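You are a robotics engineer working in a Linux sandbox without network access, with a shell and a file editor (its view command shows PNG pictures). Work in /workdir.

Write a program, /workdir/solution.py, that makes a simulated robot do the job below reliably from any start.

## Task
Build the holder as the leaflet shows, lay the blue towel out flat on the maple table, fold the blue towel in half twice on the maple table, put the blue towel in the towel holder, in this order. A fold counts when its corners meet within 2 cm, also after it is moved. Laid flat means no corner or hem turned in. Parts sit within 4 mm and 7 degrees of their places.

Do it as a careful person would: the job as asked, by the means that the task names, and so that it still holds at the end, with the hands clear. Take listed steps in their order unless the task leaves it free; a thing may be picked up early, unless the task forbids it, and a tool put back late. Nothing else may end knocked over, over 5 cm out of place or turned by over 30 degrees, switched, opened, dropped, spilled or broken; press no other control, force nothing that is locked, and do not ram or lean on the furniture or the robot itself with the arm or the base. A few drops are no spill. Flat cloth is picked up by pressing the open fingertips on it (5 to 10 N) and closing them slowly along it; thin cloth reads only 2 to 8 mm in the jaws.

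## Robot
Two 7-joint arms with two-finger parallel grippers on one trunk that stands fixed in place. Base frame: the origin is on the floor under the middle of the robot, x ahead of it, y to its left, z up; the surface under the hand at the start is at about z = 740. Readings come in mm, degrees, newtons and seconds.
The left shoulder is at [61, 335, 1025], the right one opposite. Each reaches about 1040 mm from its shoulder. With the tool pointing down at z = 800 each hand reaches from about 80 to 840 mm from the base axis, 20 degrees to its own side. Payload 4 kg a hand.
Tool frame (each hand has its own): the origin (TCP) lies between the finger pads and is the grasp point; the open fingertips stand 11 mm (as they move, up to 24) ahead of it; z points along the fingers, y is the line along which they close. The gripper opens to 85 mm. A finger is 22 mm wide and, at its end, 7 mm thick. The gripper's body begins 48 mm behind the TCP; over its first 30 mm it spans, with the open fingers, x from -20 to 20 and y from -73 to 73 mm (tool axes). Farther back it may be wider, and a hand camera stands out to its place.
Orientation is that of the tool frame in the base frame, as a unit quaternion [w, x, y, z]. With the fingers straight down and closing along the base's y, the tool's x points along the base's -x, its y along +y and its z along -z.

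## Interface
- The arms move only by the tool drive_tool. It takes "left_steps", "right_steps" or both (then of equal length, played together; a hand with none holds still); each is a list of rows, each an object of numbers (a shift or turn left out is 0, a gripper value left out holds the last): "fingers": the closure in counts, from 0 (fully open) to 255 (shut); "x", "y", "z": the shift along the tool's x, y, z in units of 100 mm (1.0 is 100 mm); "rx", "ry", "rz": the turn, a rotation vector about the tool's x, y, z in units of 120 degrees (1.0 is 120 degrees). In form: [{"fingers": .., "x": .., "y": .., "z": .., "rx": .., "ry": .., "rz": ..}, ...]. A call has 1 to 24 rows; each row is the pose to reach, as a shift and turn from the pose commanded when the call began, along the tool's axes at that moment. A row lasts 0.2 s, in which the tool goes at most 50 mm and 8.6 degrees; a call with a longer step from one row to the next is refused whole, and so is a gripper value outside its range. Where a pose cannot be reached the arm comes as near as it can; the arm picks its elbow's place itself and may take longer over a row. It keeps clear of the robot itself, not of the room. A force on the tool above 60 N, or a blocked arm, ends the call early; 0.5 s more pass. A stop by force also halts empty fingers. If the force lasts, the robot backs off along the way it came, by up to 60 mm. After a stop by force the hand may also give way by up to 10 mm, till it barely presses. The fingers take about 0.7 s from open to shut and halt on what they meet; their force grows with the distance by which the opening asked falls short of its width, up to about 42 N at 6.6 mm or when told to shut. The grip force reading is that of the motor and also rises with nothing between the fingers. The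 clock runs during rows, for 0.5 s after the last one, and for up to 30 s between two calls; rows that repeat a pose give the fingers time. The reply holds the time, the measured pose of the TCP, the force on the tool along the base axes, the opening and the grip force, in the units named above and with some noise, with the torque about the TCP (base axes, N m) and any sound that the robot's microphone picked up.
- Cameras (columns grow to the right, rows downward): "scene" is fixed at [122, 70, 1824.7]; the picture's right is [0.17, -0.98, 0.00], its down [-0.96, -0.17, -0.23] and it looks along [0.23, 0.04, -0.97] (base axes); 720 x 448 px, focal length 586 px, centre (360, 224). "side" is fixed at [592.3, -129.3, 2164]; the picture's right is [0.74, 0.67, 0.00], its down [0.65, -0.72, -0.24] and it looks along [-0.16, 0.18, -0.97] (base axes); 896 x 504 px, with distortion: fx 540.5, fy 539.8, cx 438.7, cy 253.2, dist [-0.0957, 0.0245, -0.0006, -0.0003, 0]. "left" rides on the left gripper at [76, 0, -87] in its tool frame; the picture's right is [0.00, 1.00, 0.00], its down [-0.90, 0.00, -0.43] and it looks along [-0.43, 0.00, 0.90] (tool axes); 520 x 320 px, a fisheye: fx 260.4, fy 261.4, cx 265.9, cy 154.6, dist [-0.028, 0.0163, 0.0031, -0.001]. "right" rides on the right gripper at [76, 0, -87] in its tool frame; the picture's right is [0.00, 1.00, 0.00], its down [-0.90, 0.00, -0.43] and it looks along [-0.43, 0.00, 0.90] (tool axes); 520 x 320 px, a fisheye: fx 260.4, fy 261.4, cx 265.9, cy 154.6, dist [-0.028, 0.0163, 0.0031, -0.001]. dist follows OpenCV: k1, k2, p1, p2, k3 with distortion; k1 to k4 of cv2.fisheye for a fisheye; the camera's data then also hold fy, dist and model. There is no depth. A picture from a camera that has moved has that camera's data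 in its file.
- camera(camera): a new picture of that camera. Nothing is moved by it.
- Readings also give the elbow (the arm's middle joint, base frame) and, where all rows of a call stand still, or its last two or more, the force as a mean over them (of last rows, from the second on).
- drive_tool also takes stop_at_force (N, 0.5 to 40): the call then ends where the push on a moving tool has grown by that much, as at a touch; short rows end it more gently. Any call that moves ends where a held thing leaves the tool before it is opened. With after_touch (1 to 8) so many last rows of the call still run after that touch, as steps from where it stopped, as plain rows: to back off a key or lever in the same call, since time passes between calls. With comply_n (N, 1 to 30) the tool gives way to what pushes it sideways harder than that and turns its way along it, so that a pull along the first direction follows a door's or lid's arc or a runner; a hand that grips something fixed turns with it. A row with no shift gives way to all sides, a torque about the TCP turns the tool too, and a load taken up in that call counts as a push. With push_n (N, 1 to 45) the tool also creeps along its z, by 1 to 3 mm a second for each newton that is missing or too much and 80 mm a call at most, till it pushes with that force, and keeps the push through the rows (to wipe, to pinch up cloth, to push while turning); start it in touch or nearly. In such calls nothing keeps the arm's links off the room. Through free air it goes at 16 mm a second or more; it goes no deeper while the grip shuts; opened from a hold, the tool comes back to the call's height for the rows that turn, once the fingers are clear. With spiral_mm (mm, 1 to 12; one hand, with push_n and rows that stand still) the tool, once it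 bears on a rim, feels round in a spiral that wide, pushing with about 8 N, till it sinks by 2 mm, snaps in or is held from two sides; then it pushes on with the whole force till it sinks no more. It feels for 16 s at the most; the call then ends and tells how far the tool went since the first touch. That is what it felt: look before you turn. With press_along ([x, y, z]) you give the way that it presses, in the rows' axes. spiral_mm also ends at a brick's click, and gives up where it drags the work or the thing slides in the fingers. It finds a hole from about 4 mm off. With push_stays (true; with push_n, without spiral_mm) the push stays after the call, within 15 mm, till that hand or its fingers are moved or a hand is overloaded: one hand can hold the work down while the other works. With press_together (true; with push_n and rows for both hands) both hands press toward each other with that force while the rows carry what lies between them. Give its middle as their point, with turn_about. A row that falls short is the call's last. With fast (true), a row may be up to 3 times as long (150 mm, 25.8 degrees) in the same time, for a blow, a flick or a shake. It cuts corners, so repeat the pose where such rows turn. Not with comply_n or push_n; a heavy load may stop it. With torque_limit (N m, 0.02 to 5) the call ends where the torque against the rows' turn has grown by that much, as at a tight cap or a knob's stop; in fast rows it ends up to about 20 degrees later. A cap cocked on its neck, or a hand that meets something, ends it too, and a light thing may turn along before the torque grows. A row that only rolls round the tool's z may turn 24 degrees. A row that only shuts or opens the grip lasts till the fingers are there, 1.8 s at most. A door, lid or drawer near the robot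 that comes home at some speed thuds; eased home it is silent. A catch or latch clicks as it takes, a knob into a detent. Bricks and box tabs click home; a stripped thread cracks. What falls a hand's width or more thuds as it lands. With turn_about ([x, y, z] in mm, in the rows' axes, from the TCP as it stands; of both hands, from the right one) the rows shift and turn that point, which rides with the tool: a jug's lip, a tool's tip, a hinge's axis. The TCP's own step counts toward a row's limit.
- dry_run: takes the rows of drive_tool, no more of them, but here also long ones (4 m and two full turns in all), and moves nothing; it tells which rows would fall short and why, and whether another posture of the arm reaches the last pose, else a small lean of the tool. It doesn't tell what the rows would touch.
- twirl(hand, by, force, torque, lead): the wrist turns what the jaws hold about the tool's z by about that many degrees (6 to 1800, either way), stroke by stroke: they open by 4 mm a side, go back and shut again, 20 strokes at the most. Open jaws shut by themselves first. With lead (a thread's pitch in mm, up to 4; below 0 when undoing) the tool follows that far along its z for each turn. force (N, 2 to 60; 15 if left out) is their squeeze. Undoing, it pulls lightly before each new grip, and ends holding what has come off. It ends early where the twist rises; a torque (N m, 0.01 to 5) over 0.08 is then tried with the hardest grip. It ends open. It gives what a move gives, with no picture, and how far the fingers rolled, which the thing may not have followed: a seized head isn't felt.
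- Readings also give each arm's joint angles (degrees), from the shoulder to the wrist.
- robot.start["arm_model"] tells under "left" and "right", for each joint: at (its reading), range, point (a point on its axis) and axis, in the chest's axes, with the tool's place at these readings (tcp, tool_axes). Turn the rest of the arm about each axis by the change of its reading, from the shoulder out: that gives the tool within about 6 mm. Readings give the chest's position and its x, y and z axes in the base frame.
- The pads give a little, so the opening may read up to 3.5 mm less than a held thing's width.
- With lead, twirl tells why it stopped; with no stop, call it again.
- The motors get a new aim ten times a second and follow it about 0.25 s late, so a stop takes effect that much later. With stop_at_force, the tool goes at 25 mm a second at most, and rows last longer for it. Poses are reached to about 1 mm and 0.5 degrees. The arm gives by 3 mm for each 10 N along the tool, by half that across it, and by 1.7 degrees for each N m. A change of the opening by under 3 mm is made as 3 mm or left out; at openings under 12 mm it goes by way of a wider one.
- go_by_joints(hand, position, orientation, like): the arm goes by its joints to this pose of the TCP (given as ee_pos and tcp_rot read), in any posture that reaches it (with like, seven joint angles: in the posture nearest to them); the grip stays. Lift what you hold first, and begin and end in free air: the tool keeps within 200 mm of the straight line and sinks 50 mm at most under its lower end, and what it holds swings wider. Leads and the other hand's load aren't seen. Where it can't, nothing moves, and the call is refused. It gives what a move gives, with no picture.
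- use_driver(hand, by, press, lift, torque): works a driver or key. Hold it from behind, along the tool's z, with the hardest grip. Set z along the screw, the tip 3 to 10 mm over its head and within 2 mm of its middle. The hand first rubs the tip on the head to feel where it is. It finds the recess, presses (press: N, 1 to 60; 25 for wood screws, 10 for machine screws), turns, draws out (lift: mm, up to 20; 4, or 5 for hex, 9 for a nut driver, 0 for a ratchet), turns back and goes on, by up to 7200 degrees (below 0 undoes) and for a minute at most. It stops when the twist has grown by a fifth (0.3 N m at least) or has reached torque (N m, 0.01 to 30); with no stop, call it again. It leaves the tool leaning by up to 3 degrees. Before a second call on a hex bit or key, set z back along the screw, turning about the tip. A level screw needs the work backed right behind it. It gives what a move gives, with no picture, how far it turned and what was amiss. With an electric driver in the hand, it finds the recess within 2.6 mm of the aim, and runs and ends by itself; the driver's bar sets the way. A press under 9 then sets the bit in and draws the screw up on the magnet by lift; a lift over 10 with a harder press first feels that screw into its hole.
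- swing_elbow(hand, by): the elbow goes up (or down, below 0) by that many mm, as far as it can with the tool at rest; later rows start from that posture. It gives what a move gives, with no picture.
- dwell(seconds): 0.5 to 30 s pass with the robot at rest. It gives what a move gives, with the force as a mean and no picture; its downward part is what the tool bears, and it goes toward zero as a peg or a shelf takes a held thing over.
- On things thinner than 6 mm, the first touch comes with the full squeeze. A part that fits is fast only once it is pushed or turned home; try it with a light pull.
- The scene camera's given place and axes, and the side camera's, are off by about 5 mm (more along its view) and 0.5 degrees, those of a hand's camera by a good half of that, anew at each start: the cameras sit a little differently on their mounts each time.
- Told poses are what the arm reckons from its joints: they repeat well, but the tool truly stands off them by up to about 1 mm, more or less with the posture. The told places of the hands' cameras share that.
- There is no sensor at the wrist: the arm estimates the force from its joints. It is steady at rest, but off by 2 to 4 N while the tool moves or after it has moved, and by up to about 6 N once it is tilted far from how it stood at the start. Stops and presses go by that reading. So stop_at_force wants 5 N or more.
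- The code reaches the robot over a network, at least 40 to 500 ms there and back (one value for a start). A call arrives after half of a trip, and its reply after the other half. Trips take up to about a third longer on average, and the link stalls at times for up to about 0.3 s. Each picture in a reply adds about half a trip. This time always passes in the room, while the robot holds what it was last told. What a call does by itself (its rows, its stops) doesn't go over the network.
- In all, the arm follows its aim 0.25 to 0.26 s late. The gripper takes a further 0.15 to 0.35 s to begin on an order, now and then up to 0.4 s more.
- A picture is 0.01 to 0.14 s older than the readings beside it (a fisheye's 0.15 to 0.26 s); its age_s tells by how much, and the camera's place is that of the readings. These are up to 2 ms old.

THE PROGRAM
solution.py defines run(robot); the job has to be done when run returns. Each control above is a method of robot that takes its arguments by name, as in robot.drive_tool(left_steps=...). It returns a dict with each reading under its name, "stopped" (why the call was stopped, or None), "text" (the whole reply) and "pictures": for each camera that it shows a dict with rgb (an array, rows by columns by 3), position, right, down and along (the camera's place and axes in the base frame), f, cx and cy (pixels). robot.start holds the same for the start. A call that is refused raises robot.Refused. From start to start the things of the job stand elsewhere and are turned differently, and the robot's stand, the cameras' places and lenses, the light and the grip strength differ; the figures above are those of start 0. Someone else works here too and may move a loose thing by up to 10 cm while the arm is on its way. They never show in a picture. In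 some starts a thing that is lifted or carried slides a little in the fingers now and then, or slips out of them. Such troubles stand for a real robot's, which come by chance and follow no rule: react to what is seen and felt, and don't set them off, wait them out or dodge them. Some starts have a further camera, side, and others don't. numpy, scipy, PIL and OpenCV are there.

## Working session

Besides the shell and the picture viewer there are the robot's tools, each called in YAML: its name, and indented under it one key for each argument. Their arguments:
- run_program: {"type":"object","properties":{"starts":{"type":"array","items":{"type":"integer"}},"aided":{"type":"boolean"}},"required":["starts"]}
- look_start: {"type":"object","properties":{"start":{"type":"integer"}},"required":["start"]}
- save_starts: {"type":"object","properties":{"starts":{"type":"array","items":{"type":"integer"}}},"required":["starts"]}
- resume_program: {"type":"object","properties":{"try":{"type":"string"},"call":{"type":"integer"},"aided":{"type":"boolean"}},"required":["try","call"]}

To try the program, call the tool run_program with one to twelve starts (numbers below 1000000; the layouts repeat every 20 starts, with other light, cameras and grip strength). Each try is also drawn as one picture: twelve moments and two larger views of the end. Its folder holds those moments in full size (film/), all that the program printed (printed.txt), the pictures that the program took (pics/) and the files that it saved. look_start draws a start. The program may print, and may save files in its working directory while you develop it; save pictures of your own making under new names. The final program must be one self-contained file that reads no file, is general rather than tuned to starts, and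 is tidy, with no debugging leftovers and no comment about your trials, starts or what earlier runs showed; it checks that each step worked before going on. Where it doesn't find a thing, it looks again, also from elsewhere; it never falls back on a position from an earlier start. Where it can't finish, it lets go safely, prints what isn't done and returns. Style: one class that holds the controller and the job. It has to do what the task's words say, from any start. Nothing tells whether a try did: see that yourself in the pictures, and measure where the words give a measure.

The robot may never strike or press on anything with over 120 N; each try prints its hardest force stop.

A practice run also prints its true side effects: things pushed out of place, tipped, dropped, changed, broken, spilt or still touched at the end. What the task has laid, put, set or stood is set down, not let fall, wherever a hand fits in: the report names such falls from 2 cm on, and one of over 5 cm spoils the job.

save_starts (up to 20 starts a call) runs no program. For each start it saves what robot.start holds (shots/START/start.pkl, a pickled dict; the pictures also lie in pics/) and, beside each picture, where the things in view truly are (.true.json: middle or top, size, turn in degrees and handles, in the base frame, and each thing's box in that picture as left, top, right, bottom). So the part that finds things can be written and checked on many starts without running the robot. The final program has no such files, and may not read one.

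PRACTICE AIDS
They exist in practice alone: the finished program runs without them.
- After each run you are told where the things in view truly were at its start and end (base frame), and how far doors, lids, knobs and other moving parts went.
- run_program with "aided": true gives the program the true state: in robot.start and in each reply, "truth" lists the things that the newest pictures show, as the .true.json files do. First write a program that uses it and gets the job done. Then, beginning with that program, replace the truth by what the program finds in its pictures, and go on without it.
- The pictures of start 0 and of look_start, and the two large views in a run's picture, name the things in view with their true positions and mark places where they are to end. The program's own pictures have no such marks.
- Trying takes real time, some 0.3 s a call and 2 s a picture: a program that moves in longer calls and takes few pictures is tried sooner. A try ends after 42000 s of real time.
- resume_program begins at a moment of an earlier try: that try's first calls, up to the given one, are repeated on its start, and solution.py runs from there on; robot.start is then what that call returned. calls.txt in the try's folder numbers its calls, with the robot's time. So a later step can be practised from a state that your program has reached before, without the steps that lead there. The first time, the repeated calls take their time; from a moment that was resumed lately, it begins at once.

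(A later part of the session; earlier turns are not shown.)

```bash
cd /workdir; cat src/b_move.py
```

```text
    def __init__(self, robot):
        self.robot, self.reading = robot, robot.start
        self.shoulder = {hand: np.array(robot.start['chest position']) + [61, side * 335, 0] for hand, side in HANDS.items()}
        self.mount = {hand: np.zeros(6) for hand in HANDS}      # each camera's error in shift and turn
        self.calibrated = set()
        self.tint = dict.fromkeys(HANDS, (0, 0.16, -0.35))      # the most table each camera has seen, and its colour
        self.at, self.sent = {}, {}                             # last aim as a pose, and as TCP place and axes
        self.held = {}                                          # the opening under which a hand has lost its load
        self.base = None
        self.seated = []                                        # the places that hold their slat
        self.lane = None                                        # the free table's range in y, beside the holder
        self.dragged = False                                    # whether the last move dragged the towel
        for hand in HANDS:
            self.sync(hand)

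    # ------------------------------------------------------------------ moving

    def axes(self, hand):
        return Rotation.from_quat(np.roll(self.reading[hand + '_tcp_rot'], -1)).as_matrix()

    def tip(self, hand):
        return self.reading[hand + '_ee_pos'] + TIP * self.axes(hand)[:, 2]

    def width(self, hand):
        return self.reading[hand + '_grip_width']

    def sync(self, hand):
        """Take the measured pose as the aim. The wrist's joint tells which full turn the yaw is in."""
        axes, tip = self.axes(hand), self.tip(hand)
        yaw, roll, pitch = Rotation.from_matrix(axes * [-1, 1, -1]).as_euler('ZXY', degrees=True)
        forearm = tip - (TIP + WRIST) * axes[:, 2] - self.reading[hand + '_elbow']
        twist = self.reading[hand + '_joint angles'][6] * HANDS[hand]
        self.at[hand] = pose(tip, wrap(yaw, bearing(forearm) - 180 - twist), -pitch, roll)
        self.sent[hand] = tip - TIP * axes[:, 2], axes

    def easy_yaw(self, hand, xy):
        """The yaw at which the wrist is in the middle of its range."""
        return bearing(xy[:2] - self.shoulder[hand][:2]) - 180

    def posture(self, hand, aim):
        """The wrist's bearing and distance from the shoulder, and the lean of an upright arm's upper part."""
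        wrist = aim[:3] - (TIP + WRIST) * frame(*aim[3:])[:, 2] - self.shoulder[hand]
        far = np.linalg.norm(wrist)
        lift = np.arccos(np.clip((UPPER_ARM ** 2 + far ** 2 - FOREARM ** 2) / (2 * UPPER_ARM * far), -1, 1))
        return bearing(wrist), far, np.degrees(np.arccos(wrist[2] / far) - lift)

    def reaches(self, hand, aim, margin=3.0):
        """Whether the arm takes this pose with its elbow ahead of the shoulder and the wrist within its turn."""
        toward, far, lean = self.posture(hand, aim)
        return REACH[0] + margin < far < REACH[1] - margin and lean > 9 and 8 < toward - aim[3] < 352

    def vantage(self, hand, xy, height, yaw=None, slant=0.0, above=0.0):
        """A pose in which the camera, at this height, sees the place this far above the picture's middle."""
        yaw, target = self.easy_yaw(hand, xy) if yaw is None else yaw, np.array([*xy, TABLE + 30])
        for pitch in sorted(range(-55, 16, 4), key=lambda pitch: abs(pitch + 25 - above - slant)):
            sight = frame(yaw, pitch + 25 - above)[:, 2]
            camera = target + sight * (height - target[2]) / sight[2]
            aim = pose(camera - frame(yaw, pitch) @ [76, 0, -87 - TIP], yaw, pitch)
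            if self.reaches(hand, aim):
                break
        return aim

    def holding(self, hand, thing, grip):
        """The pose of a hand whose pose in the part's own axes is grip."""
        turned = thing.axes @ frame(*grip[3:]) * [-1, 1, -1]
        yaw, roll, pitch = Rotation.from_matrix(turned).as_euler('ZXY', degrees=True)
        aim = pose(thing.middle + thing.axes @ grip[:3], yaw, -pitch, roll)
        aim[3] = wrap(yaw, self.posture(hand, aim)[0] - 180)
        return aim

    def tool(self, hand, aim):
        """The TCP's place and axes for a pose, leaning as far as the arm's reach demands."""
        axes, arm = frame(*aim[3:]), aim[:3] - self.shoulder[hand]
        far, long = np.linalg.norm(arm), TIP + WRIST
        least, most = np.arccos(np.clip((far ** 2 + long ** 2 - np.square(REACH)) / (2 * long * far), -1, 1))
        angle = np.arccos(np.clip(axes[:, 2] @ arm / far, -1, 1))
        lean = unit(np.cross(arm, axes[:, 2])) * (np.clip(angle, least, most) - angle)
        axes = Rotation.from_rotvec(lean).as_matrix() @ axes
        return aim[:3] - TIP * axes[:, 2], axes

    def play(self, paths, widths=None, **options):
        """Drive the hands through their poses, one to a row. True if they arrived.

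        A load that leaves its hand raises InterruptedError with the place where that happened.
        """
        count = len(next(iter(paths.values())))
        for first in range(0, count, 24):
            span = range(first, min(count, first + 24))
            rows = {hand + '_steps': [] for hand in paths}
            last = dict(self.sent)
            for hand, i in product(paths, span):
                origin, start = self.sent[hand]
                place, axes = last[hand] = one_row(*last[hand], *self.tool(hand, paths[hand][i]))
                turn = Rotation.from_matrix(start.T @ axes).as_rotvec(degrees=True)
                values = np.concatenate([(place - origin) @ start / 100, turn / 120]).tolist()
                row = dict(zip(('x', 'y', 'z', 'rx', 'ry', 'rz'), values))
                if widths and hand in widths:
                    row['fingers'] = float(np.clip(255 * (1 - np.broadcast_to(widths[hand], count)[i] / OPEN), 0, 255))
                rows[hand + '_steps'].append(row)
            self.reading = self.robot.drive_tool(**rows, **options)
            arrived = [self.arrived(hand, paths[hand][span[-1]], options.get('push_n')) for hand in paths]
            for hand, least in self.held.items():
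                if self.width(hand) < least:
                    del self.held[hand]
                    raise InterruptedError(self.tip(hand)[:2])
            if not all(arrived):
                return False
        return True

    def arrived(self, hand, aim, push):
        """Note where a call has left the hand's aim, and tell whether it is the one asked for."""
        place, axes = self.tool(hand, aim)
        measured = np.array(self.reading[hand + '_ee_pos'])
        off, askew = np.linalg.norm(measured - place), angle_between(axes, self.axes(hand))
        if push and askew < 3:
            measured += 0.3 * push * axes[:, 2]         # the arm gives by this much
            self.at[hand], self.sent[hand] = pose(measured + TIP * axes[:, 2], *aim[3:]), (measured, axes)
        elif self.reading['stopped'] or off > 8 or askew > 3:
            self.sync(hand)
            return False
        else:
            self.at[hand] = aim.copy()
            self.sent[hand] = place if off < 1.5 else measured, axes if askew < 0.7 else self.axes(hand)
        return not self.reading['stopped']

    def trace(self, curve, step=45.0, turn=8.0, hold=0, ease=False, widths=None, **options):
        """Follow a curve, which gives the hands' poses from 0 to 1, in rows of this step and turn."""
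        knots = np.linspace(0, 1, 41)
        cost = np.full(40, 1e-6)
        for hand in curve(0):
            tools = [self.tool(hand, curve(u)[hand]) for u in knots]
            cost = np.maximum(cost, [max(np.linalg.norm(b[0] - a[0]) / step, angle_between(a[1], b[1]) / turn)
                                     for a, b in zip(tools, tools[1:])])
        total = np.concatenate([[0], np.cumsum(cost)])
        gains = np.ones(int(np.ceil(total[-1])) + 2 * ease)
        if ease and len(gains) > 4:
            gains[[0, 1, -2, -1]] = 1 / 3, 2 / 3, 2 / 3, 1 / 3
        rows = [curve(u) for u in np.interp(np.cumsum(gains) / gains.sum() * total[-1], total, knots)]
        rows += rows[-1:] * hold
        return self.play({hand: [row[hand] for row in rows] for hand in rows[0]}, widths, **options)

    def go(self, aims, **options):
        start = {hand: self.at[hand].copy() for hand in aims}
        return self.trace(lambda u: {hand: start[hand] + u * (aims[hand] - start[hand]) for hand in aims}, **options)

    def carry(self, aims, **options):
        """Take both hands to their poses, turning the line between them rather than shortening it on the way."""
        start = {hand: self.at[hand].copy() for hand in HANDS}
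        first, last = ((poses['left'] - poses['right'])[:2] for poses in (start, aims))

        def curve(u):
            gap = (1 - u) * np.linalg.norm(first) + u * np.linalg.norm(last)
            bulge = gap * heading(bearing(first) + u * wrap(bearing(last) - bearing(first))) - (1 - u) * first - u * last
            return {hand: (1 - u) * start[hand] + u * aims[hand] + pose([*(side * bulge / 2), 0], 0)
                    for hand, side in HANDS.items()}
        return self.trace(curve, **options)

    def shift(self, hands, by, **options):
        return self.go({hand: self.at[hand] + pose(by, 0) for hand in hands}, **options)

    def press(self, hands, force, rows=3, **options):
        """Press along the fingers from where the hands are."""
        return self.play({hand: [self.at[hand]] * rows for hand in hands}, push_n=force, **options)

    def grip(self, hands, width):
        self.held = {hand: least for hand, least in self.held.items() if hand not in hands}
        self.play({hand: [self.at[hand]] * 3 for hand in hands}, {hand: width for hand in hands})

    def untangle(self, hand):
        """Bring an arm whose elbow has gone round the shoulder back to an upright posture."""
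        joints = self.reading[hand + '_joint angles']
        if joints[1] > 0 and abs(joints[2]) < 120:
            return
        aim = pose([430, np.clip(self.at[hand][1], *self.shoulder[hand][1] + [-150, 150]), 980], self.at[hand][3])
        toward, _, lean = self.posture(hand, aim)
        twist = np.clip(toward - 180 - aim[3], -150, 150)
        aim[3] = toward - 180 - twist
        place, axes = self.tool(hand, aim)
        side = HANDS[hand]
        with suppress(self.robot.Refused):
            self.reading = self.robot.go_by_joints(
                hand=hand, position=place.tolist(), orientation=np.roll(Rotation.from_matrix(axes).as_quat(), 1).tolist(),
                like=[float(-side * toward), float(lean), 0, 95, 0, 70, float(side * twist)])
            self.sync(hand)

    def travel(self, aims, **options):
        """Go to poses by way of a height that clears everything on the table."""
        def lifted(aim):
            return aim + pose([0, 0, max(0, CLEAR - aim[2])], 0)
        for _ in range(3):
            low = {hand: lifted(self.at[hand]) for hand in aims if self.at[hand][2] < CLEAR - 5}
            if low:
                self.go(low)
            for hand in aims:
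                self.untangle(hand)
            down = {hand: aim for hand, aim in aims.items() if aim[2] < CLEAR}
            if self.go({hand: lifted(aim) for hand, aim in aims.items()}, **options) and (not down or self.go(down)):
                return
        if any(np.linalg.norm(self.at[hand][:3] - aim[:3]) > 80 for hand, aim in aims.items()):
            raise RuntimeError('a hand could not get to its place')

    def use(self, hand):
        """Take the other hand out of this one's way."""
        other, side = ('right', -1) if hand == 'left' else ('left', 1)
        rest = pose([340, side * 560, 960], -180)
        if np.linalg.norm(self.at[other][:3] - rest[:3]) > 10:
            self.travel({other: rest})

    def set_down(self):
        """Lower whatever is still held, over the free table if that is known, and let go."""
        hands, self.held = list(self.held), {}
        if hands:
            xy = np.mean([self.at[hand][:2] for hand in hands], 0)
            if self.lane:
                self.shift(hands, [*(np.clip(xy, (330, self.lane[0] + 60), (520, self.lane[1] - 50)) - xy), 0])
            self.shift(hands, [0, 0, TABLE + 5 - min(self.at[hand][2] for hand in hands)], step=10, stop_at_force=9)
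        for hand in HANDS:
            if self.at[hand][2] < CLEAR or hand in hands:
                self.let_go(hand, self.width(hand))
```

```bash
cd /workdir; cat src/e_towel.py | head -420
```

```text
    # ------------------------------------------------------------------ handling the towel

    def towel_view(self, hand, y):
        xy = (470, y + 110) if hand == 'left' else (385, y - 110)
        return self.vantage(hand, xy, 1170, -180, 0, 14)

    def see_towel(self):
        """Look for the towel with both hands, beside the holder first, and note how much table is free for it."""
        holder = max(local(self.base, a * BASE[0] / 2, BASE[1] / 2)[1] for a in (-1, 1))
        apart = max(0, 300 - (self.at['left'] - self.at['right'])[1]) / 2
        for aside in (0, apart) if apart else ():
            self.go({hand: self.at[hand] + pose([0, side * aside, max(0, CLEAR - self.at[hand][2])], 0)
                     for hand, side in HANDS.items()})
        for y in holder + np.array([230, 30, 400]):
            for hand in sorted(HANDS, key=lambda hand: HANDS[hand] * (self.at[hand][1] - y)):
                self.travel({hand: self.towel_view(hand, y)}, widths={hand: OPEN}, hold=1)
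            towel = self.towel_in([self.look(hand) for hand in HANDS])
            if towel:
                board = cv2.erode(towel.other.astype(np.uint8), np.ones((5, 5))) > 0
                board &= (abs(GRID[..., 0] - 400) < 160) & (GRID[..., 1] > holder + 300)
                limit = GRID[board][:, 1].min(initial=self.lane[1] if self.lane else holder + 500)
                self.lane = holder, max(limit, holder + 430)
                return towel
        raise RuntimeError('the towel was not found')

    def footing(self, hand, xy, yaw, splay=0.0, z=TABLE):
        """The pose in which both fingertips touch down here, the wrist leaning to its own side or as its reach demands."""
        splay *= -HANDS[hand] * np.sin(np.radians(yaw))
        aims = [pose([*xy, z + 11 * abs(np.sin(np.radians(pitch)))], yaw, pitch)
                for pitch in sorted(range(-40, 41, 2), key=lambda pitch: abs(pitch - splay))]
        return next((aim for aim in aims if REACH[0] + 3 < self.posture(hand, aim)[1] < REACH[1] - 3), aims[0])

    def stroke(self, outward, start, end, push):
        """Shut or open the fingers along the cloth while they press on it; only the outward one moves, if there is one."""
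        self.press(outward, push)
        rows = int(abs(end - start) / 4)
        widths = np.interp(np.arange(1, rows + 4), [0, rows], [start, end])
        paths = {hand: [self.at[hand] + pose((drawn_back(width) - drawn_back(start)) * self.axes(hand)[:, 2]
                                             + np.append(way, 0) * (width - start) / 2, 0)
                        for width in widths] for hand, way in outward.items()}
        if not self.play(paths, dict.fromkeys(outward, widths), push_n=push):
            self.grip(outward, end)

    def touch(self, aims, width):
        """Set the fingertips down at this opening."""
        self.travel({hand: aim + pose([0, 0, 45], 0) for hand, aim in aims.items()}, widths=dict.fromkeys(aims, width))
        self.go({hand: aim + pose(drawn_back(width) * frame(*aim[3:])[:, 2], 0) for hand, aim in aims.items()},
                step=8, stop_at_force=9)

    def pinch(self, aims, outward=None, width=PINCH, bulk=(1, 20), pause=0):
        """Pinch up a ridge of cloth with each hand; if one does not read as thick as bulk, all are smoothed out again.

        With pause, the fingers stop at that opening and ease off the table, so that an inner layer keeps up.
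        """
        outward = {hand: outward[hand] if outward else (0, 0) for hand in aims}
        self.touch(aims, width)
        self.cn('touch')
        self.stroke(outward, width, pause, 7)
        low = {hand: self.at[hand] + pose([0, 0, 2], 0) for hand in aims}
        if pause:
            self.cn('tent')
            self.shift(aims, [0, 0, 7])
            self.play({hand: [self.at[hand]] * 7 for hand in aims}, dict.fromkeys(aims, np.linspace(pause, -20, 8)[1:]))
        self.shift(aims, [0, 0, 4], hold=2)
        self.cn('closed')
        if not all(bulk[0] < self.width(hand) < bulk[1] for hand in aims):
            self.go(low)
            self.stroke(outward, 0, width, 5)
            raise InterruptedError(self.tip(next(iter(aims)))[:2])
        self.held.update(dict.fromkeys(aims, 1.0))
        self.shift(aims, [0, 0, 36], step=10)

    def lay(self, ends, toward, drop, brush, start=1.0, low=22, taut=False):
        """Bring the hanging towel down along a curve on which its lower hem trails over the table."""
        def curve(u, above=0):
            high = start * (1 - u)
            back = drop * high + brush * (0.2 * high + 0.8 * high ** 3) if taut else (drop + brush) * high ** 1.6
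            return {hand: end + pose([*(-back * toward), drop * high + low * u + above], 0)
                    for hand, end in ends.items()}
        if start == 1:
            self.carry(curve(0, 25), step=22, ease=True, hold=3)
        self.go(curve(0), step=16)
        self.trace(curve, step=20, ease=True)

    def wipe(self, ends):
        """Let the hanging towel down in front of the table and draw it over the edge, which opens its lower hem."""
        for x, z, pitch in ((-10, 260, 28), (-20, 120, 30), (55, 120, 20), (135, 120, 0)):
            self.go({hand: pose([EDGE + x, end[1], TABLE + z], end[3], pitch) for hand, end in ends.items()},
                    step=20 if x < 0 else 14, ease=x < 0)

    def unpinch(self, ends, outward, width):
        """Set the pinched ridge down inward, so that the flap beyond it lies outward, and smooth it out."""
        self.held = {}
        self.go({hand: end + pose([*(-15 * outward[hand]), 3], 0) for hand, end in ends.items()}, step=6)
        self.stroke({hand: 1.5 * way for hand, way in outward.items()}, 0, width, 4)
        self.shift(ends, [0, 0, 70], step=20)

    def corner_grip(self, hand, end, line, place):
        """The pose for pinching a hem's end, and the yaw that turns the hem onto the line at its new place."""
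        xy = end.xy + INSET * end.into + (PINCH / 2 + 9 if end.score > 0.6 else 15) * end.along
        turn = wrap(bearing(-HANDS[hand] * line) - bearing(end.along))
        easy = (self.easy_yaw(hand, place) + self.easy_yaw(hand, xy) + turn) / 2
        yaw = wrap(bearing(line) + 90, easy, 180)
        return self.footing(hand, xy, yaw - turn), yaw

    def clearest_hem(self, towel, rng):
        """The length of the hem to lift the towel by, its end for each hand, and whether it is a far hem with open corners."""
        choices = []
        for length, shown, *pair in hems(towel):
            ends = dict(zip(HANDS, sorted(pair, key=lambda end: end.xy @ [0.7, -1])))
            scores = [end.score for end in pair]
            far = length == TOWEL[0] and pair[0].into[0] < -0.5
            beyond = 2 * any(np.linalg.norm(end.xy - self.shoulder[hand][:2]) > 860 or end.xy[0] < EDGE + 5
                             for hand, end in ends.items())
            merit = sum(scores) + min(shown / length, 1) + 0.4 * (far and scores[1] > 0.6) - beyond + rng.normal(0, 0.03)
            choices.append((merit, length, ends, far and min(scores) > 0.85))
        return max(choices, key=lambda choice: choice[0])[1:]

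    def spread(self, length, ends, width):
        """Lift the towel by the ends of a hem, stretch that and lay the towel down."""
        self.say(f'{length} ' + ' '.join(f'{c.xy} {c.score:.2f} a{bearing(c.along):.0f} i{bearing(c.into):.0f}' for c in ends.values()), [])
        line = np.array([0, 1] if length == TOWEL[0] else [-1, 0])
        toward = np.rint(heading(bearing(line) + wrap(bearing(ends['right'].into) - bearing(ends['right'].along)) + 180))
        drop, gap = sum(TOWEL) - length - INSET, length - 92
        middle = np.array([400, np.mean(self.lane)])
        place = middle + toward * 0.45 * drop
        grips = {hand: self.corner_grip(hand, end, line, place + HANDS[hand] * line * gap / 2) for hand, end in ends.items()}
        outward = {hand: -end.along for hand, end in ends.items()}
        if np.linalg.norm((grips['left'][0] - grips['right'][0])[:2]) < 200:
            first, second = sorted(HANDS, key=lambda hand: -ends[hand].score)
            self.use(first)
            self.pinch({first: grips[first][0]}, None, width)
            outward[second] = 0, 0
        self.pinch({hand: grips[hand][0] for hand in HANDS if hand not in self.held}, outward, width)

        def held(xy, gap, up=0):
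            return {hand: self.footing(hand, xy + side * line * gap / 2, grips[hand][1], 16) + pose([0, 0, up], 0)
                    for hand, side in HANDS.items()}
        self.carry(held(middle, min(gap, np.linalg.norm((self.at['left'] - self.at['right'])[:2])), drop + 25), step=25, ease=True)
        if not self.go(held(middle, gap, drop + 25), step=5, stop_at_force=6):
            gap = (self.at['left'] - self.at['right'])[:2] @ line - 4
        self.say(f'gap {gap:.0f}')
        aims = held(place, gap)
        if toward[0] > 0:
            self.wipe(aims)
        self.lay(aims, toward, drop, 50, 0.47 if toward[0] > 0 else 1)
        self.unpinch(aims, {hand: side * line for hand, side in HANDS.items()}, width + 6)

    def unroll(self, towel):
        """Drag the towel toward the robot under the fingertips, which rolls out what is tucked under its far side."""
        way = min(140, towel.outline[:, 0].min() - EDGE - 10)
        self.touch({hand: self.footing(hand, towel.middle + [-10, side * 115], -180) for hand, side in HANDS.items()}, 0)
        self.press(HANDS, 6)
        self.shift(HANDS, [-way, 0, 0], step=10, push_n=6)
        self.say('dragged')
        self.shift(HANDS, [0, 0, 70], step=20)

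    def open_out(self, towel, attempt, width=PINCH):
        """Make one move toward a flat towel."""
        length, ends, ready = self.clearest_hem(towel, np.random.default_rng(attempt))
        roomy = towel.outline[:, 0].min() > EDGE + 70
        self.dragged = not (self.dragged or ready) and roomy and towel.cloth.sum() * CELL ** 2 > 0.62 * np.prod(TOWEL)
        self.unroll(towel) if self.dragged else self.spread(length, ends, width)

    def crease_down(self, ends, toward, drop, brush, sweep=0):
        """Lay the towel down by its crease, let go, and sweep the crease over or draw the fingers off it."""
        self.lay(ends, toward, drop, brush, low=9, taut=True)
        self.cn('low')
        self.grip(HANDS, 23)
        if sweep:
            self.shift(HANDS, [0, 0, 10], step=10)
            self.shift(HANDS, [*(sweep * toward), 10], step=10)
        self.go({hand: self.at[hand] + pose(-45 * self.axes(hand)[:, 2], 0) for hand in HANDS}, step=12)
        self.go({hand: pose(self.at[hand][:3] + [0, 0, 60], *self.at[hand][3:5]) for hand in HANDS})
        self.cn('free')

    def fold_once(self, towel):
        """Pinch the line across the flat towel's middle at both its ends, lift it and lay the towel down doubled."""
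        a, b, c, d = towel.corners
        grips, middle, turn = crease_grips(towel, (a + d) / 2, (b + c) / 2, (13.5, 13.5), (-180, 0), 0)
        # Pinching askew takes out the shear with which the towel lies, so that its halves hang in line.
        askew = np.clip(2 * (np.linalg.norm(b - d) - np.linalg.norm(a - c)), -12, 12)
        self.say(f'askew {askew:.0f}', [])
        self.pinch({hand: aim + pose([0, 0, 0], askew) for hand, aim in placed(grips, middle + [0, 1], turn).items()})
        drop = (TOWEL[0] - PINCH) / 2
        self.go(placed(grips, middle, turn, drop + 45), step=20)
        self.cn('hung')
        self.crease_down(placed(grips, np.array([400, self.lane[0] + 95]), 0, 0, -30), heading(-90), drop + 15, 55)

    def fold_again(self, towel, width):
        """Fold the doubled towel in the same way, across the first fold."""
        a, b, c, d = towel.corners
        right, left = (striped_middle(towel, (near + far) / 2, unit(far - near)) for near, far in ((a, b), (d, c)))
        self.say(f'centre {right} {left} outline {(a + b) / 2} {(c + d) / 2}', [])
        grips, middle, turn = crease_grips(towel, right, left, (16, 15), (-360, -360), 6)
        self.pinch(placed(grips, middle, turn), None, width, (3.3, 7.5), 14)
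        drop = (TOWEL[1] - width) / 2
        self.shift(HANDS, [0, 0, drop], step=20)
        self.cn('hung')
        self.crease_down(placed(grips, np.array([390, middle[1]]), 90, 0, 20), heading(180), drop + 17, 35)

    def lift_packet(self, towel, drop):
        """Pin the packet this far from its open side, push its crease up against that finger and lift it."""
        a, b, c, d = towel.corners
        grips, middle, turn = crease_grips(towel, b + drop * unit(a - b), c + drop * unit(d - c), (20, 18), (-360, -360), 6)
        outward = heading(turn + 90)
        self.pinch(placed(grips, middle + PINCH / 2 * outward, turn, 0, 2), dict.fromkeys(HANDS, outward), bulk=(3.5, 7.5))
        self.shift(HANDS, [0, 0, drop + 10], step=20)
        self.cn('hung')
        return grips

    def settle(self, towel, drop):
        """Lift the packet by its crease and lay it down again, which evens its layers out."""
        grips = self.lift_packet(towel, drop)
        self.crease_down(placed(grips, np.array([365, towel.middle[1]]), 90), heading(180), drop + 20, 45, 30)

    def stow(self, towel, drop):
        """Lift the packet by its crease and lay it into the holder over the left wall."""
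        grips = self.lift_packet(towel, drop)
        self.shift(HANDS, [0, 0, 40])
        self.carry(placed(grips, local(self.base, -18, 140), self.base.yaw + 180, drop + 100), step=22, ease=True, hold=1)
        seen = self.see_base([self.look('right')])
        self.say(f'base again {seen} {self.base.middle} {self.base.yaw:.1f}')
        self.cn('over')
        ends = placed(grips, local(self.base, -18, 74 - drop), self.base.yaw + 180, BASE[2])
        self.crease_down(ends, heading(self.base.yaw - 90), drop + 20, 45, 25)

    def see_stowed(self):
        """The towel as it shows from above the holder."""
        self.use('right')
        views = []
        for along in (-50, 20):
            self.travel({'right': self.vantage('right', local(self.base, along), 1120, self.base.yaw - 180, 0, 14)},
                        widths={'right': OPEN}, hold=1)
            views.append(self.look('right'))
        return self.towel_in(views, TABLE + BASE[2] + 6)

    def fetch(self, towel):
        """Lift the towel off the holder by one pinch and let it down on the free table."""
        room = cv2.distanceTransform(towel.cloth, cv2.DIST_L2, 3)
        for name in self.seated:
            room[inside(self.slat_place(name), GRID, 35)] = 0
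        xy = GRID[np.unravel_index(room.argmax(), room.shape)]
        yaw = wrap(self.base.yaw + 90, self.easy_yaw('right', xy), 180)
        self.use('right')
        self.pinch({'right': self.footing('right', xy, yaw, 0, TABLE + BASE[2] * inside(self.base, xy, 20))})
        self.shift(['right'], [0, 0, 370], step=20)
        self.cn('hung')
        for x, up, step in ((470, 400, 30), (350, 20, 20)):
            self.go({'right': self.footing('right', (x, self.lane[0] + 190), yaw, 0, TABLE + up)}, step=step, ease=True)
        self.let_go('right', 30)

    def pack_towel(self):
        """Flatten the towel, fold it twice and stow it, going on from how it is seen to lie after each move."""
        stage, misses, slack = 0, 0, 0
        for attempt in range(40):
            if stage == 3:
                self.find_base('right')
            towel = self.see_towel()
            before, stage = stage if misses < 3 else 0, 0
            try:
                if inside(self.base, towel.outline, -15).any():
                    self.begin('F', towel)
                    self.fetch(towel)
                elif measures(towel, FLAT, 11 + slack):
                    self.begin('1', towel)
                    self.fold_once(towel)
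                    stage, slack = 1, 0
                elif before == 1 and measures(towel, HALF, 17):
                    self.begin('2', towel)
                    self.fold_again(towel, self.W2[misses])
                    stage = 2
                elif before == 2 and measures(towel, PACKET, 12):
                    self.begin('3', towel)
                    self.settle(towel, self.D3[misses])
                    stage = 3
                elif before == 3 and measures(towel, PACKET, 6):
                    self.begin('4', towel)
                    self.stow(towel, self.D4[misses])
                    towel = self.see_stowed()
                    self.begin('5', towel)
                    if towel and measures(towel, PACKET[::-1], 9) and inside(self.base, towel.outline, 5).all() and self.accept():
                        return
                else:
                    self.begin('O', towel)
                    slack = min(slack + 3 * measures(towel, FLAT, 20), 6)
                    self.open_out(towel, attempt, self.narrow(towel))
                misses = 0
            except InterruptedError:
                self.say('SLIPPED')
                stage, misses = before, misses % 3 + 1
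                self.set_down()
        raise RuntimeError('the towel did not come to lie right')
```

```bash
cd /workdir; cat src/c_see.py; cat src/y_dev.py; cat lab2.py; cat e60.py
```

```text
    # ------------------------------------------------------------------ seeing

    def look(self, hand):
        return self.develop(hand, self.robot.camera(camera=hand)['pictures'][hand], self.width(hand))

    def develop(self, hand, picture, width=OPEN):
        """Turn a hand camera's picture into a view with maps of the materials in it."""
        rgb = picture['rgb'].astype(np.float32)
        view = SimpleNamespace(
            hand=hand, told=np.array(picture['position'], float),
            told_axes=np.array([picture['right'], picture['down'], picture['along']], float).T,
            focal=np.array([picture['f'], picture['fy']]), centre=np.array([picture['cx'], picture['cy']]),
            dist=np.array(picture['dist'], float), grey=cv2.GaussianBlur(rgb.mean(2), (0, 0), 0.7))
        self.aim(view)
        x, y = np.meshgrid(*((np.arange(n) - c) / f for n, c, f in zip(rgb.shape[1::-1], view.centre, view.focal)))
        angle = radius = np.hypot(x, y) + 1e-9
        for _ in range(3):
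            angle = radius / np.polyval([*view.dist[::-1], 1], angle ** 2)
        view.rays = np.dstack([x * np.sin(angle) / radius, y * np.sin(angle) / radius, np.cos(angle)])
        if width > OPEN - 5:
            fingers = (y > 0.56) | ((y > 0.12) & (abs(x) > 0.30) & (abs(x) < 0.28 + 1.7 * y))
        else:
            fingers = (abs(x) < 0.1) | ((y > 0.07) & (abs(x) < 0.23)) | (y > 0.27)
        view.free = (~fingers & (radius < 0.97)).astype(np.float32)
        view.free[[0, 1, -2, -1]] = 0
        red, green, blue = np.moveaxis(np.log(cv2.GaussianBlur(rgb, (0, 0), 0.8) + 4), -1, 0)
        warm, cool = red - green, blue - green
        table = (overhead(view, view.free, TABLE) > 0.99) & (abs(GRID[..., 0] - 390) < 170)
        light, peak, *tones = (overhead(view, image, TABLE)[table]
                               for image in (green, cv2.dilate(rgb.max(2), np.ones((3, 3))), warm, cool))
        maple = (light > np.percentile(light, 80) - 0.35) & (peak < 252) & (tones[1] < -0.15)
        if maple.sum() > self.tint[hand][0]:
            self.tint[hand] = maple.sum(), *(np.median(tone[maple]) for tone in tones)
        warm, cool = warm - self.tint[hand][1], cool - self.tint[hand][2]
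        redness = warm + 0.45 * cool        # shadows leave this as it is
        level = np.percentile(view.grey[view.free > 0], 75)
        lit = np.clip((view.grey / level - 0.12) / 0.15, 0, 1)
        view.walnut = np.clip((redness - 0.075) / 0.04, -1, 1) * lit * view.free
        slope = np.hypot(np.hypot(*np.gradient(np.log(view.grey + 0.1 * level))),
                         np.hypot(*np.gradient(np.clip(redness, -0.02, 0.17))) * 5 * lit)
        view.ridge = (slope / np.hypot(cv2.dilate(slope, np.ones((5, 5))), 0.05)) ** 2 * view.free
        view.blueness = cool - warm         # 0 on the table, 0.4 on white and over 1 on the towel's blue
        return view

    def aim(self, view):
        """Place the view's camera by what is known of its mount."""
        shift, turn = self.mount[view.hand][:3], self.mount[view.hand][3:]
        view.place = view.told + view.told_axes @ shift
        view.axes = view.told_axes @ Rotation.from_rotvec(turn, degrees=True).as_matrix()

    def edges(self, view, thing, others, span):
        """The part's visible outline points, their normals, and how many pixels off the edge is found."""
        points, normals = outline(thing, view.place)
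        step = normals * np.linalg.norm(points - view.place, axis=1, keepdims=True) / view.focal[0]
        offsets = np.arange(-span - 1, span + 1.1, 0.5)
        probes = points[:, None] + offsets[:, None] * step[:, None]
        keep = sample(view, view.free, probes).min(1) > 0.99
        for other in others:
            keep &= ~hits(other, view.place, points + 3 * step) & ~hits(other, view.place, points)
        profile = sample(view, view.grey, probes)
        rise = (profile[:, 2:] - profile[:, :-2]) / (profile.mean(1, keepdims=True) + 15)
        peak = np.argmax((rise * np.exp(-(offsets[1:-1] / span) ** 2 / 2))[:, 1:-1], 1) + 1
        before, top, after = (rise[np.arange(len(rise)), peak + k] for k in (-1, 0, 1))
        found = offsets[peak + 1] + 0.25 * np.clip((after - before) / np.maximum(2 * top - before - after, 1e-6), -2, 2)
        return points[keep], normals[keep], found[keep], np.clip(top[keep] / 0.12, 0, 1) ** 2

    def fit(self, thing, views, others=(), calibrate=False, spans=(9, 6, 4, 3, 2.5, 2.5)):
        """Move the part, and if asked the camera's mount, onto the edges seen. Gives the share that fits."""
        hand, share = views[0].hand, 0.0
        spread = np.array([30, 30, 10, 1, 3, 3, 3, 0.3, 0.3, 0.3])      # part, edge blur, camera shift and turn
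        spread[3:] *= 1 if calibrate else 1e-3
        for span in spans:
            rows, found, weights = [], [], []
            for view in views:
                points, normals, offsets, strength = self.edges(view, thing, others, span)
                rays = points - view.place
                gain = normals * view.focal[0] / np.linalg.norm(rays, axis=1, keepdims=True)
                rows.append(np.column_stack([
                    gain[:, :2], np.radians(np.cross(points - thing.middle, gain)[:, 2]), np.ones(len(gain)),
                    -gain @ view.axes, -np.radians(np.cross(rays, gain)) @ view.axes]))
                found.append(offsets)
                weights.append(strength)
            rows, found, weights = np.vstack(rows), np.concatenate(found), np.concatenate(weights)
            if len(found) < 20:
                return 0.0
            prior = np.concatenate([np.zeros(4), -self.mount[hand] * calibrate])
            error = found
            for width in (span, span / 2, span / 4, span / 4):
                weighted = rows.T * weights / (1 + (error / width) ** 2)
                change = np.linalg.solve(weighted @ rows + np.diag(spread ** -2.0),
                                         weighted @ found + prior * spread ** -2.0)
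                error = found - rows @ change
            vars(thing).update(vars(standing(BASE, thing.middle[:2] + change[:2], TABLE, thing.yaw + change[2])))
            if calibrate:
                self.mount[hand] = self.mount[hand] + change[4:]
                for view in views:
                    self.aim(view)
            share = float(np.mean((abs(error) < 1.2) & (weights > 0.1)))
        return share

    def see_slats(self, views):
        """The loose slats that show in the views."""
        grooves = [standing(GROOVE, local(self.base, 0, side * GROOVE_OFFSET), TABLE + BASE[2] - GROOVE[2], self.base.yaw)
                   for side in (-1, 1)]
        table = standing((600, 1110, 0), (420, self.base.middle[1] + 305), TABLE, 0)
        known = [self.slat_place(name) for name in self.seated]
        sizes, found = [SIDE, SIDE, CROSS][len(known):], []
        while sizes:
            for view in views:
                rays = view.rays @ view.axes.T
                ground = view.place[:2] + rays[..., :2] * (TABLE - view.place[2]) / np.minimum(rays[..., 2:], -0.01)
                on_base, *others = (hits(thing, view.place, view.place + rays)
                                    for thing in (self.base, *grooves, *known, *found))
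                new = view.free * inside(table, ground) * ~np.any(others, 0)
                plain = sum(cv2.erode(new * region, np.ones((5, 5))) for region in (on_base, ~on_base))
                maps = np.dstack([np.where(on_base, 0.5, view.walnut) * new, (view.ridge - 0.3) * plain])
                view.unexplained = cv2.GaussianBlur(maps.astype(np.float32), (0, 0), 0.6)
            score, slat = best_slat(sizes, views)
            self.say(slat and f'  see{len(views)} {score:.2f} {slat.size[0]} {slat.middle} {slat.yaw:.0f} up{slat.axes[:, 2] * 10}' or 'none', [])
            if score < 0.3:
                break
            slat.score = score
            found.append(slat)
            sizes.remove(slat.size)
        return found

    def towel_in(self, views, z=TABLE + 2):
        """The towel's outline and top views of what all views agree on at this height; None if it does not show."""
        tones = [np.where(overhead(view, view.free, z) > 0.99, overhead(view, view.blueness, z), np.nan) for view in views]
        low, high = (np.nan_to_num(extreme.reduce(tones)) for extreme in (np.fmin, np.fmax))
        pale = np.clip((low - 0.2) / 0.1, 0, 1)
        near = cv2.dilate((high > 0.8).astype(np.uint8), disc(23))
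        _, labels = cv2.connectedComponents(near * (pale > 0.5))
        areas = np.bincount(labels[high > 0.8], minlength=2)[1:]
        if areas.max() * CELL ** 2 < 5000:
            return None
        cloth = (labels == areas.argmax() + 1) & (low > 0.35 * cv2.dilate(low, disc(5)))
        cloth = cv2.morphologyEx(cloth.astype(np.uint8), cv2.MORPH_CLOSE, disc(9))
        shape = max(cv2.findContours(cloth, cv2.RETR_EXTERNAL, cv2.CHAIN_APPROX_NONE)[0], key=len)
        outline = GRID[shape[:, 0, 1], shape[:, 0, 0]]
        corners, stray = four_sides(outline)
        return SimpleNamespace(
            blue=np.clip((low - 0.55) / 0.3, 0, 1), white=pale * np.clip((1 - high) / 0.3, 0, 1), cloth=cloth,
            other=(pale > 0.5) & (near == 0), outline=outline, corners=corners, stray=stray, middle=GRID[cloth > 0].mean(0),
            sides=np.linalg.norm(corners - np.roll(corners, -1, 0), axis=1))


import pickle, time, sys
np.set_printoptions(precision=1, suppress=True, linewidth=200)
class Spy:
    def __init__(s, robot):
        s.r = robot; s.Refused = robot.Refused; s.start = robot.start; s.n = 0; s.calls = 0; s.truth = robot.start.get('truth'); s.T = time.time(); s.last = None
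        if 'left_ee_pos' not in s.start or 'chest position' not in s.start: s.start = s.dwell(seconds=0.5)
    def camera(s, camera):
        r = s.r.camera(camera=camera); s.n += 1; s.calls += 1; c = dict(r['pictures'][camera])
        if 'truth' in r: c['truth'] = s.truth = r['truth']
        c['reading'] = s.last and {k: v for k, v in s.last.items() if k not in ('pictures', 'text', 'arm_model', 'truth')}
        pickle.dump(c, open(f'p{s.n:03d}_{camera}_{sys._getframe(2).f_code.co_name.replace("_", "")}.pkl', 'wb')); return r
    def __getattr__(s, name):
        def f(**k):
            r = getattr(s.r, name)(**k); s.calls += 1
            if 'left_ee_pos' in r: s.last = r
            with open('log.txt', 'a') as o: o.write(f"#{s.calls} {sys._getframe(1).f_code.co_name} { {a: b for a, b in k.items() if 'steps' not in a} } {r['text']}\n")
            return r
        return f
class Dev(TowelJob):
    def say(s, tag, hs=HANDS):
        r = s.reading
        with open('say.txt', 'a') as o: print(tag, f"#{s.robot.calls} t{r['clock']:.0f}({time.time()-s.robot.T:.0f})", (r['stopped'] or '')[:7], *[f"{h[0]}: {s.tip(h)} F{r[h+'_contact_force']} w{r[h+'_grip_width']}" for h in hs], file=o)
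    inject = 0; rng = None
    def play(s, paths, widths=None, **k):
        h = next(iter(paths))
        if s.inject and h in s.held and s.held[h] > 2 and not k and not widths and len(paths[h]) > 4:
            s.rng = s.rng or np.random.default_rng(int(s.robot.start['left_ee_pos'][0] * 1000 + s.robot.start['pictures']['left']['f'] * 100))
            if s.rng.random() < 0.3:
                s.inject -= 1; i = int(s.rng.integers(2, len(paths[h]))); w = s.held.pop(h) + 6
                TowelJob.play(s, {h: paths[h][:i + 1]}, {h: [0] * (i - 1) + [w + 12] * 2}); s.say('INJECT', [h]); s.held = {}
                raise InterruptedError(s.tip(h)[:2])
        return TowelJob.play(s, paths, widths, **k)
    def true(s, name, cam=None):
        if cam: s.robot.camera(cam)
        return [t for t in s.robot.truth if t['name'] == name]
    def layout(s):
        B = s.true('slat board')[0]['centre']
        L = [(360,461),(397,461),(392,469),(395,462),(367,467),(367,461),(390,461),(380,465),(380,415),(371,460),(369,470),(405,469),(380,468),(364,569),(359,466),(409,411),(384,466),(372,567),(396,462),(385,520)]
        return int(np.argmin(np.linalg.norm(np.array(L) - B[:2], axis=1)))
    def towel_in(s, views, *a):
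        t = TowelJob.towel_in(s, views, *a); T = s.true('blue towel') if s.robot.truth else []
        m = f'SEE p{s.robot.n} ' + (f'stray {t.stray:.0f} sides {t.sides.round()} mid {t.middle.round()}' if t else 'none')
        if T:
            C = np.array(T[0]['own_corners']); d = lambda i, j: round(float(np.linalg.norm(C[i] - C[j])))
            m += f" | open {T[0]['lies_open']} top {T[0]['top_z']:.0f} L {d(0,3)} {d(1,2)} S {d(0,1)} {d(2,3)} D {d(0,2)} {d(1,3)} {(C - [0,0,740]).astype(int).tolist()}".replace(', ', ',')
        s.say(m, []); return t
    def cn(s, tag='', cam='scene'):
        r = s.robot.r.camera(camera=cam); T = [t for t in r['truth'] if t['name'] == 'blue towel']
        if not T: s.say(tag + ' unseen', []); return None
        C = np.array(T[0]['own_corners']); d = lambda i, j: round(float(np.linalg.norm(C[i] - C[j])))
        s.say(f"{tag} open {T[0]['lies_open']} top {T[0]['top_z']:.0f} L {d(0,3)} {d(1,2)} S {d(0,1)} {d(2,3)} D {d(0,2)} {d(1,3)} {(C - [0,0,740]).astype(int).tolist()}".replace(', ', ','), []); return C
    def load(s, mounts):
        s.mount = {h: np.array(m) for h, m in mounts.items()}; s.calibrated = set(HANDS); s.robot.truth = s.robot.r.camera(camera='scene')['truth']
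        B = [t for t in s.true('towel holder') if 'centre' in t][0]; s.base = standing(BASE, B['centre'][:2], TABLE, B['yaw'] + 90)
class Batch(Dev):
    ims = []; stage = ''; assemble = True; snaps = {}; limit = 3300; rounds = 0; again = 0; folded = False
    W2, D3, D4, WN = (57, 55, 59), (112, 116, 109), (112, 116, 109), 48
    def snap(s, hand, tag, box=(130, 390, 100, 290), k=1.0):
        c = s.robot.r.camera(camera=hand)['pictures'][hand]['rgb'][box[2]:box[3], box[0]:box[1]]
        im = cv2.resize(np.ascontiguousarray(c[..., ::-1]), (260, 190), interpolation=cv2.INTER_AREA)
        cv2.putText(im, tag, (3, 14), 0, 0.5, (0, 0, 255), 1, cv2.LINE_AA); s.ims.append(im)
    def sheet(s, cols, name='sheet.png'):
        ims = s.ims + [0 * s.ims[0]] * (-len(s.ims) % cols)
        cv2.imwrite(name, np.vstack([np.hstack(ims[i:i + cols]) for i in range(0, len(ims), cols)]))
    def note(s, tag, extra='', T=None):
        T = [t for t in (T or s.robot.r.camera(camera='scene')['truth']) if t['name'] == 'blue towel']
        with open('note.txt', 'a') as o: print(repr((tag, s.robot.calls, T[0]['own_corners'] if T else None, [s.width(h) for h in HANDS], T[0]['top_z'] if T else 0, extra)), file=o)
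    def cn(s, tag):
        if s.stage in '234' and tag in ('closed', 'hung', 'low') or s.stage + tag in ('4over', '4free'): s.note(s.stage + tag)
        if tag in s.snaps.get(s.stage, ()): s.snap('left', f'{s.stage}{tag} {s.width("left")}')
    def begin(s, stage, t):
        s.stage = stage; s.folded |= stage == '1'
        s.note('at' + stage, t and (round(t.stray), t.sides.round().tolist()), s.robot.truth); s.say('BEGIN ' + stage, [])
        if time.time() - s.robot.T > s.limit and stage != '5': raise RuntimeError('time')
    def accept(s):
        s.rounds += 1; s.say('ACCEPT', []); return s.rounds > s.again
    def narrow(s, t): return s.WN if s.folded and t.cloth.sum() * 4 < 0.62 * 390 * 270 else PINCH
    def find_slat(s, *a):
        if s.robot.calls > 300: raise RuntimeError('slow assembly')
        return Dev.find_slat(s, *a)
    def job(s):
        try:
            if s.assemble: s.build_holder(); s.say('BUILT', [])
            else: [s.calibrate(hand) for hand in ('right', 'left')]
            open('mount.txt', 'w').write(repr({h: m.tolist() for h, m in s.mount.items()}))
            s.pack_towel()
        except (RuntimeError, InterruptedError, s.robot.Refused) as e: print('FAILED', repr(e))
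        finally:
            if s.ims: s.sheet(7)
def run(robot):
    J = Batch(Spy(robot)); k = J.layout() % 12; J.snaps = {'2': ('tent', 'closed'), '3': ('touch', 'closed'), '4': ('closed', 'low')}
    V = dict(W2=((56, 59, 54), (59, 56, 54))[k % 2], D3=((112, 116, 109), (115, 112, 109))[k // 2 % 2], WN=(48, 38, 30)[k % 3])
    V['D4'] = V['D3']; vars(J).update(V); J.again = 1
    open('V.txt', 'w').write(repr({a: b if a == 'WN' else b[0] for a, b in V.items()}))
    J.job()
    if k == 0: raise SystemError
```

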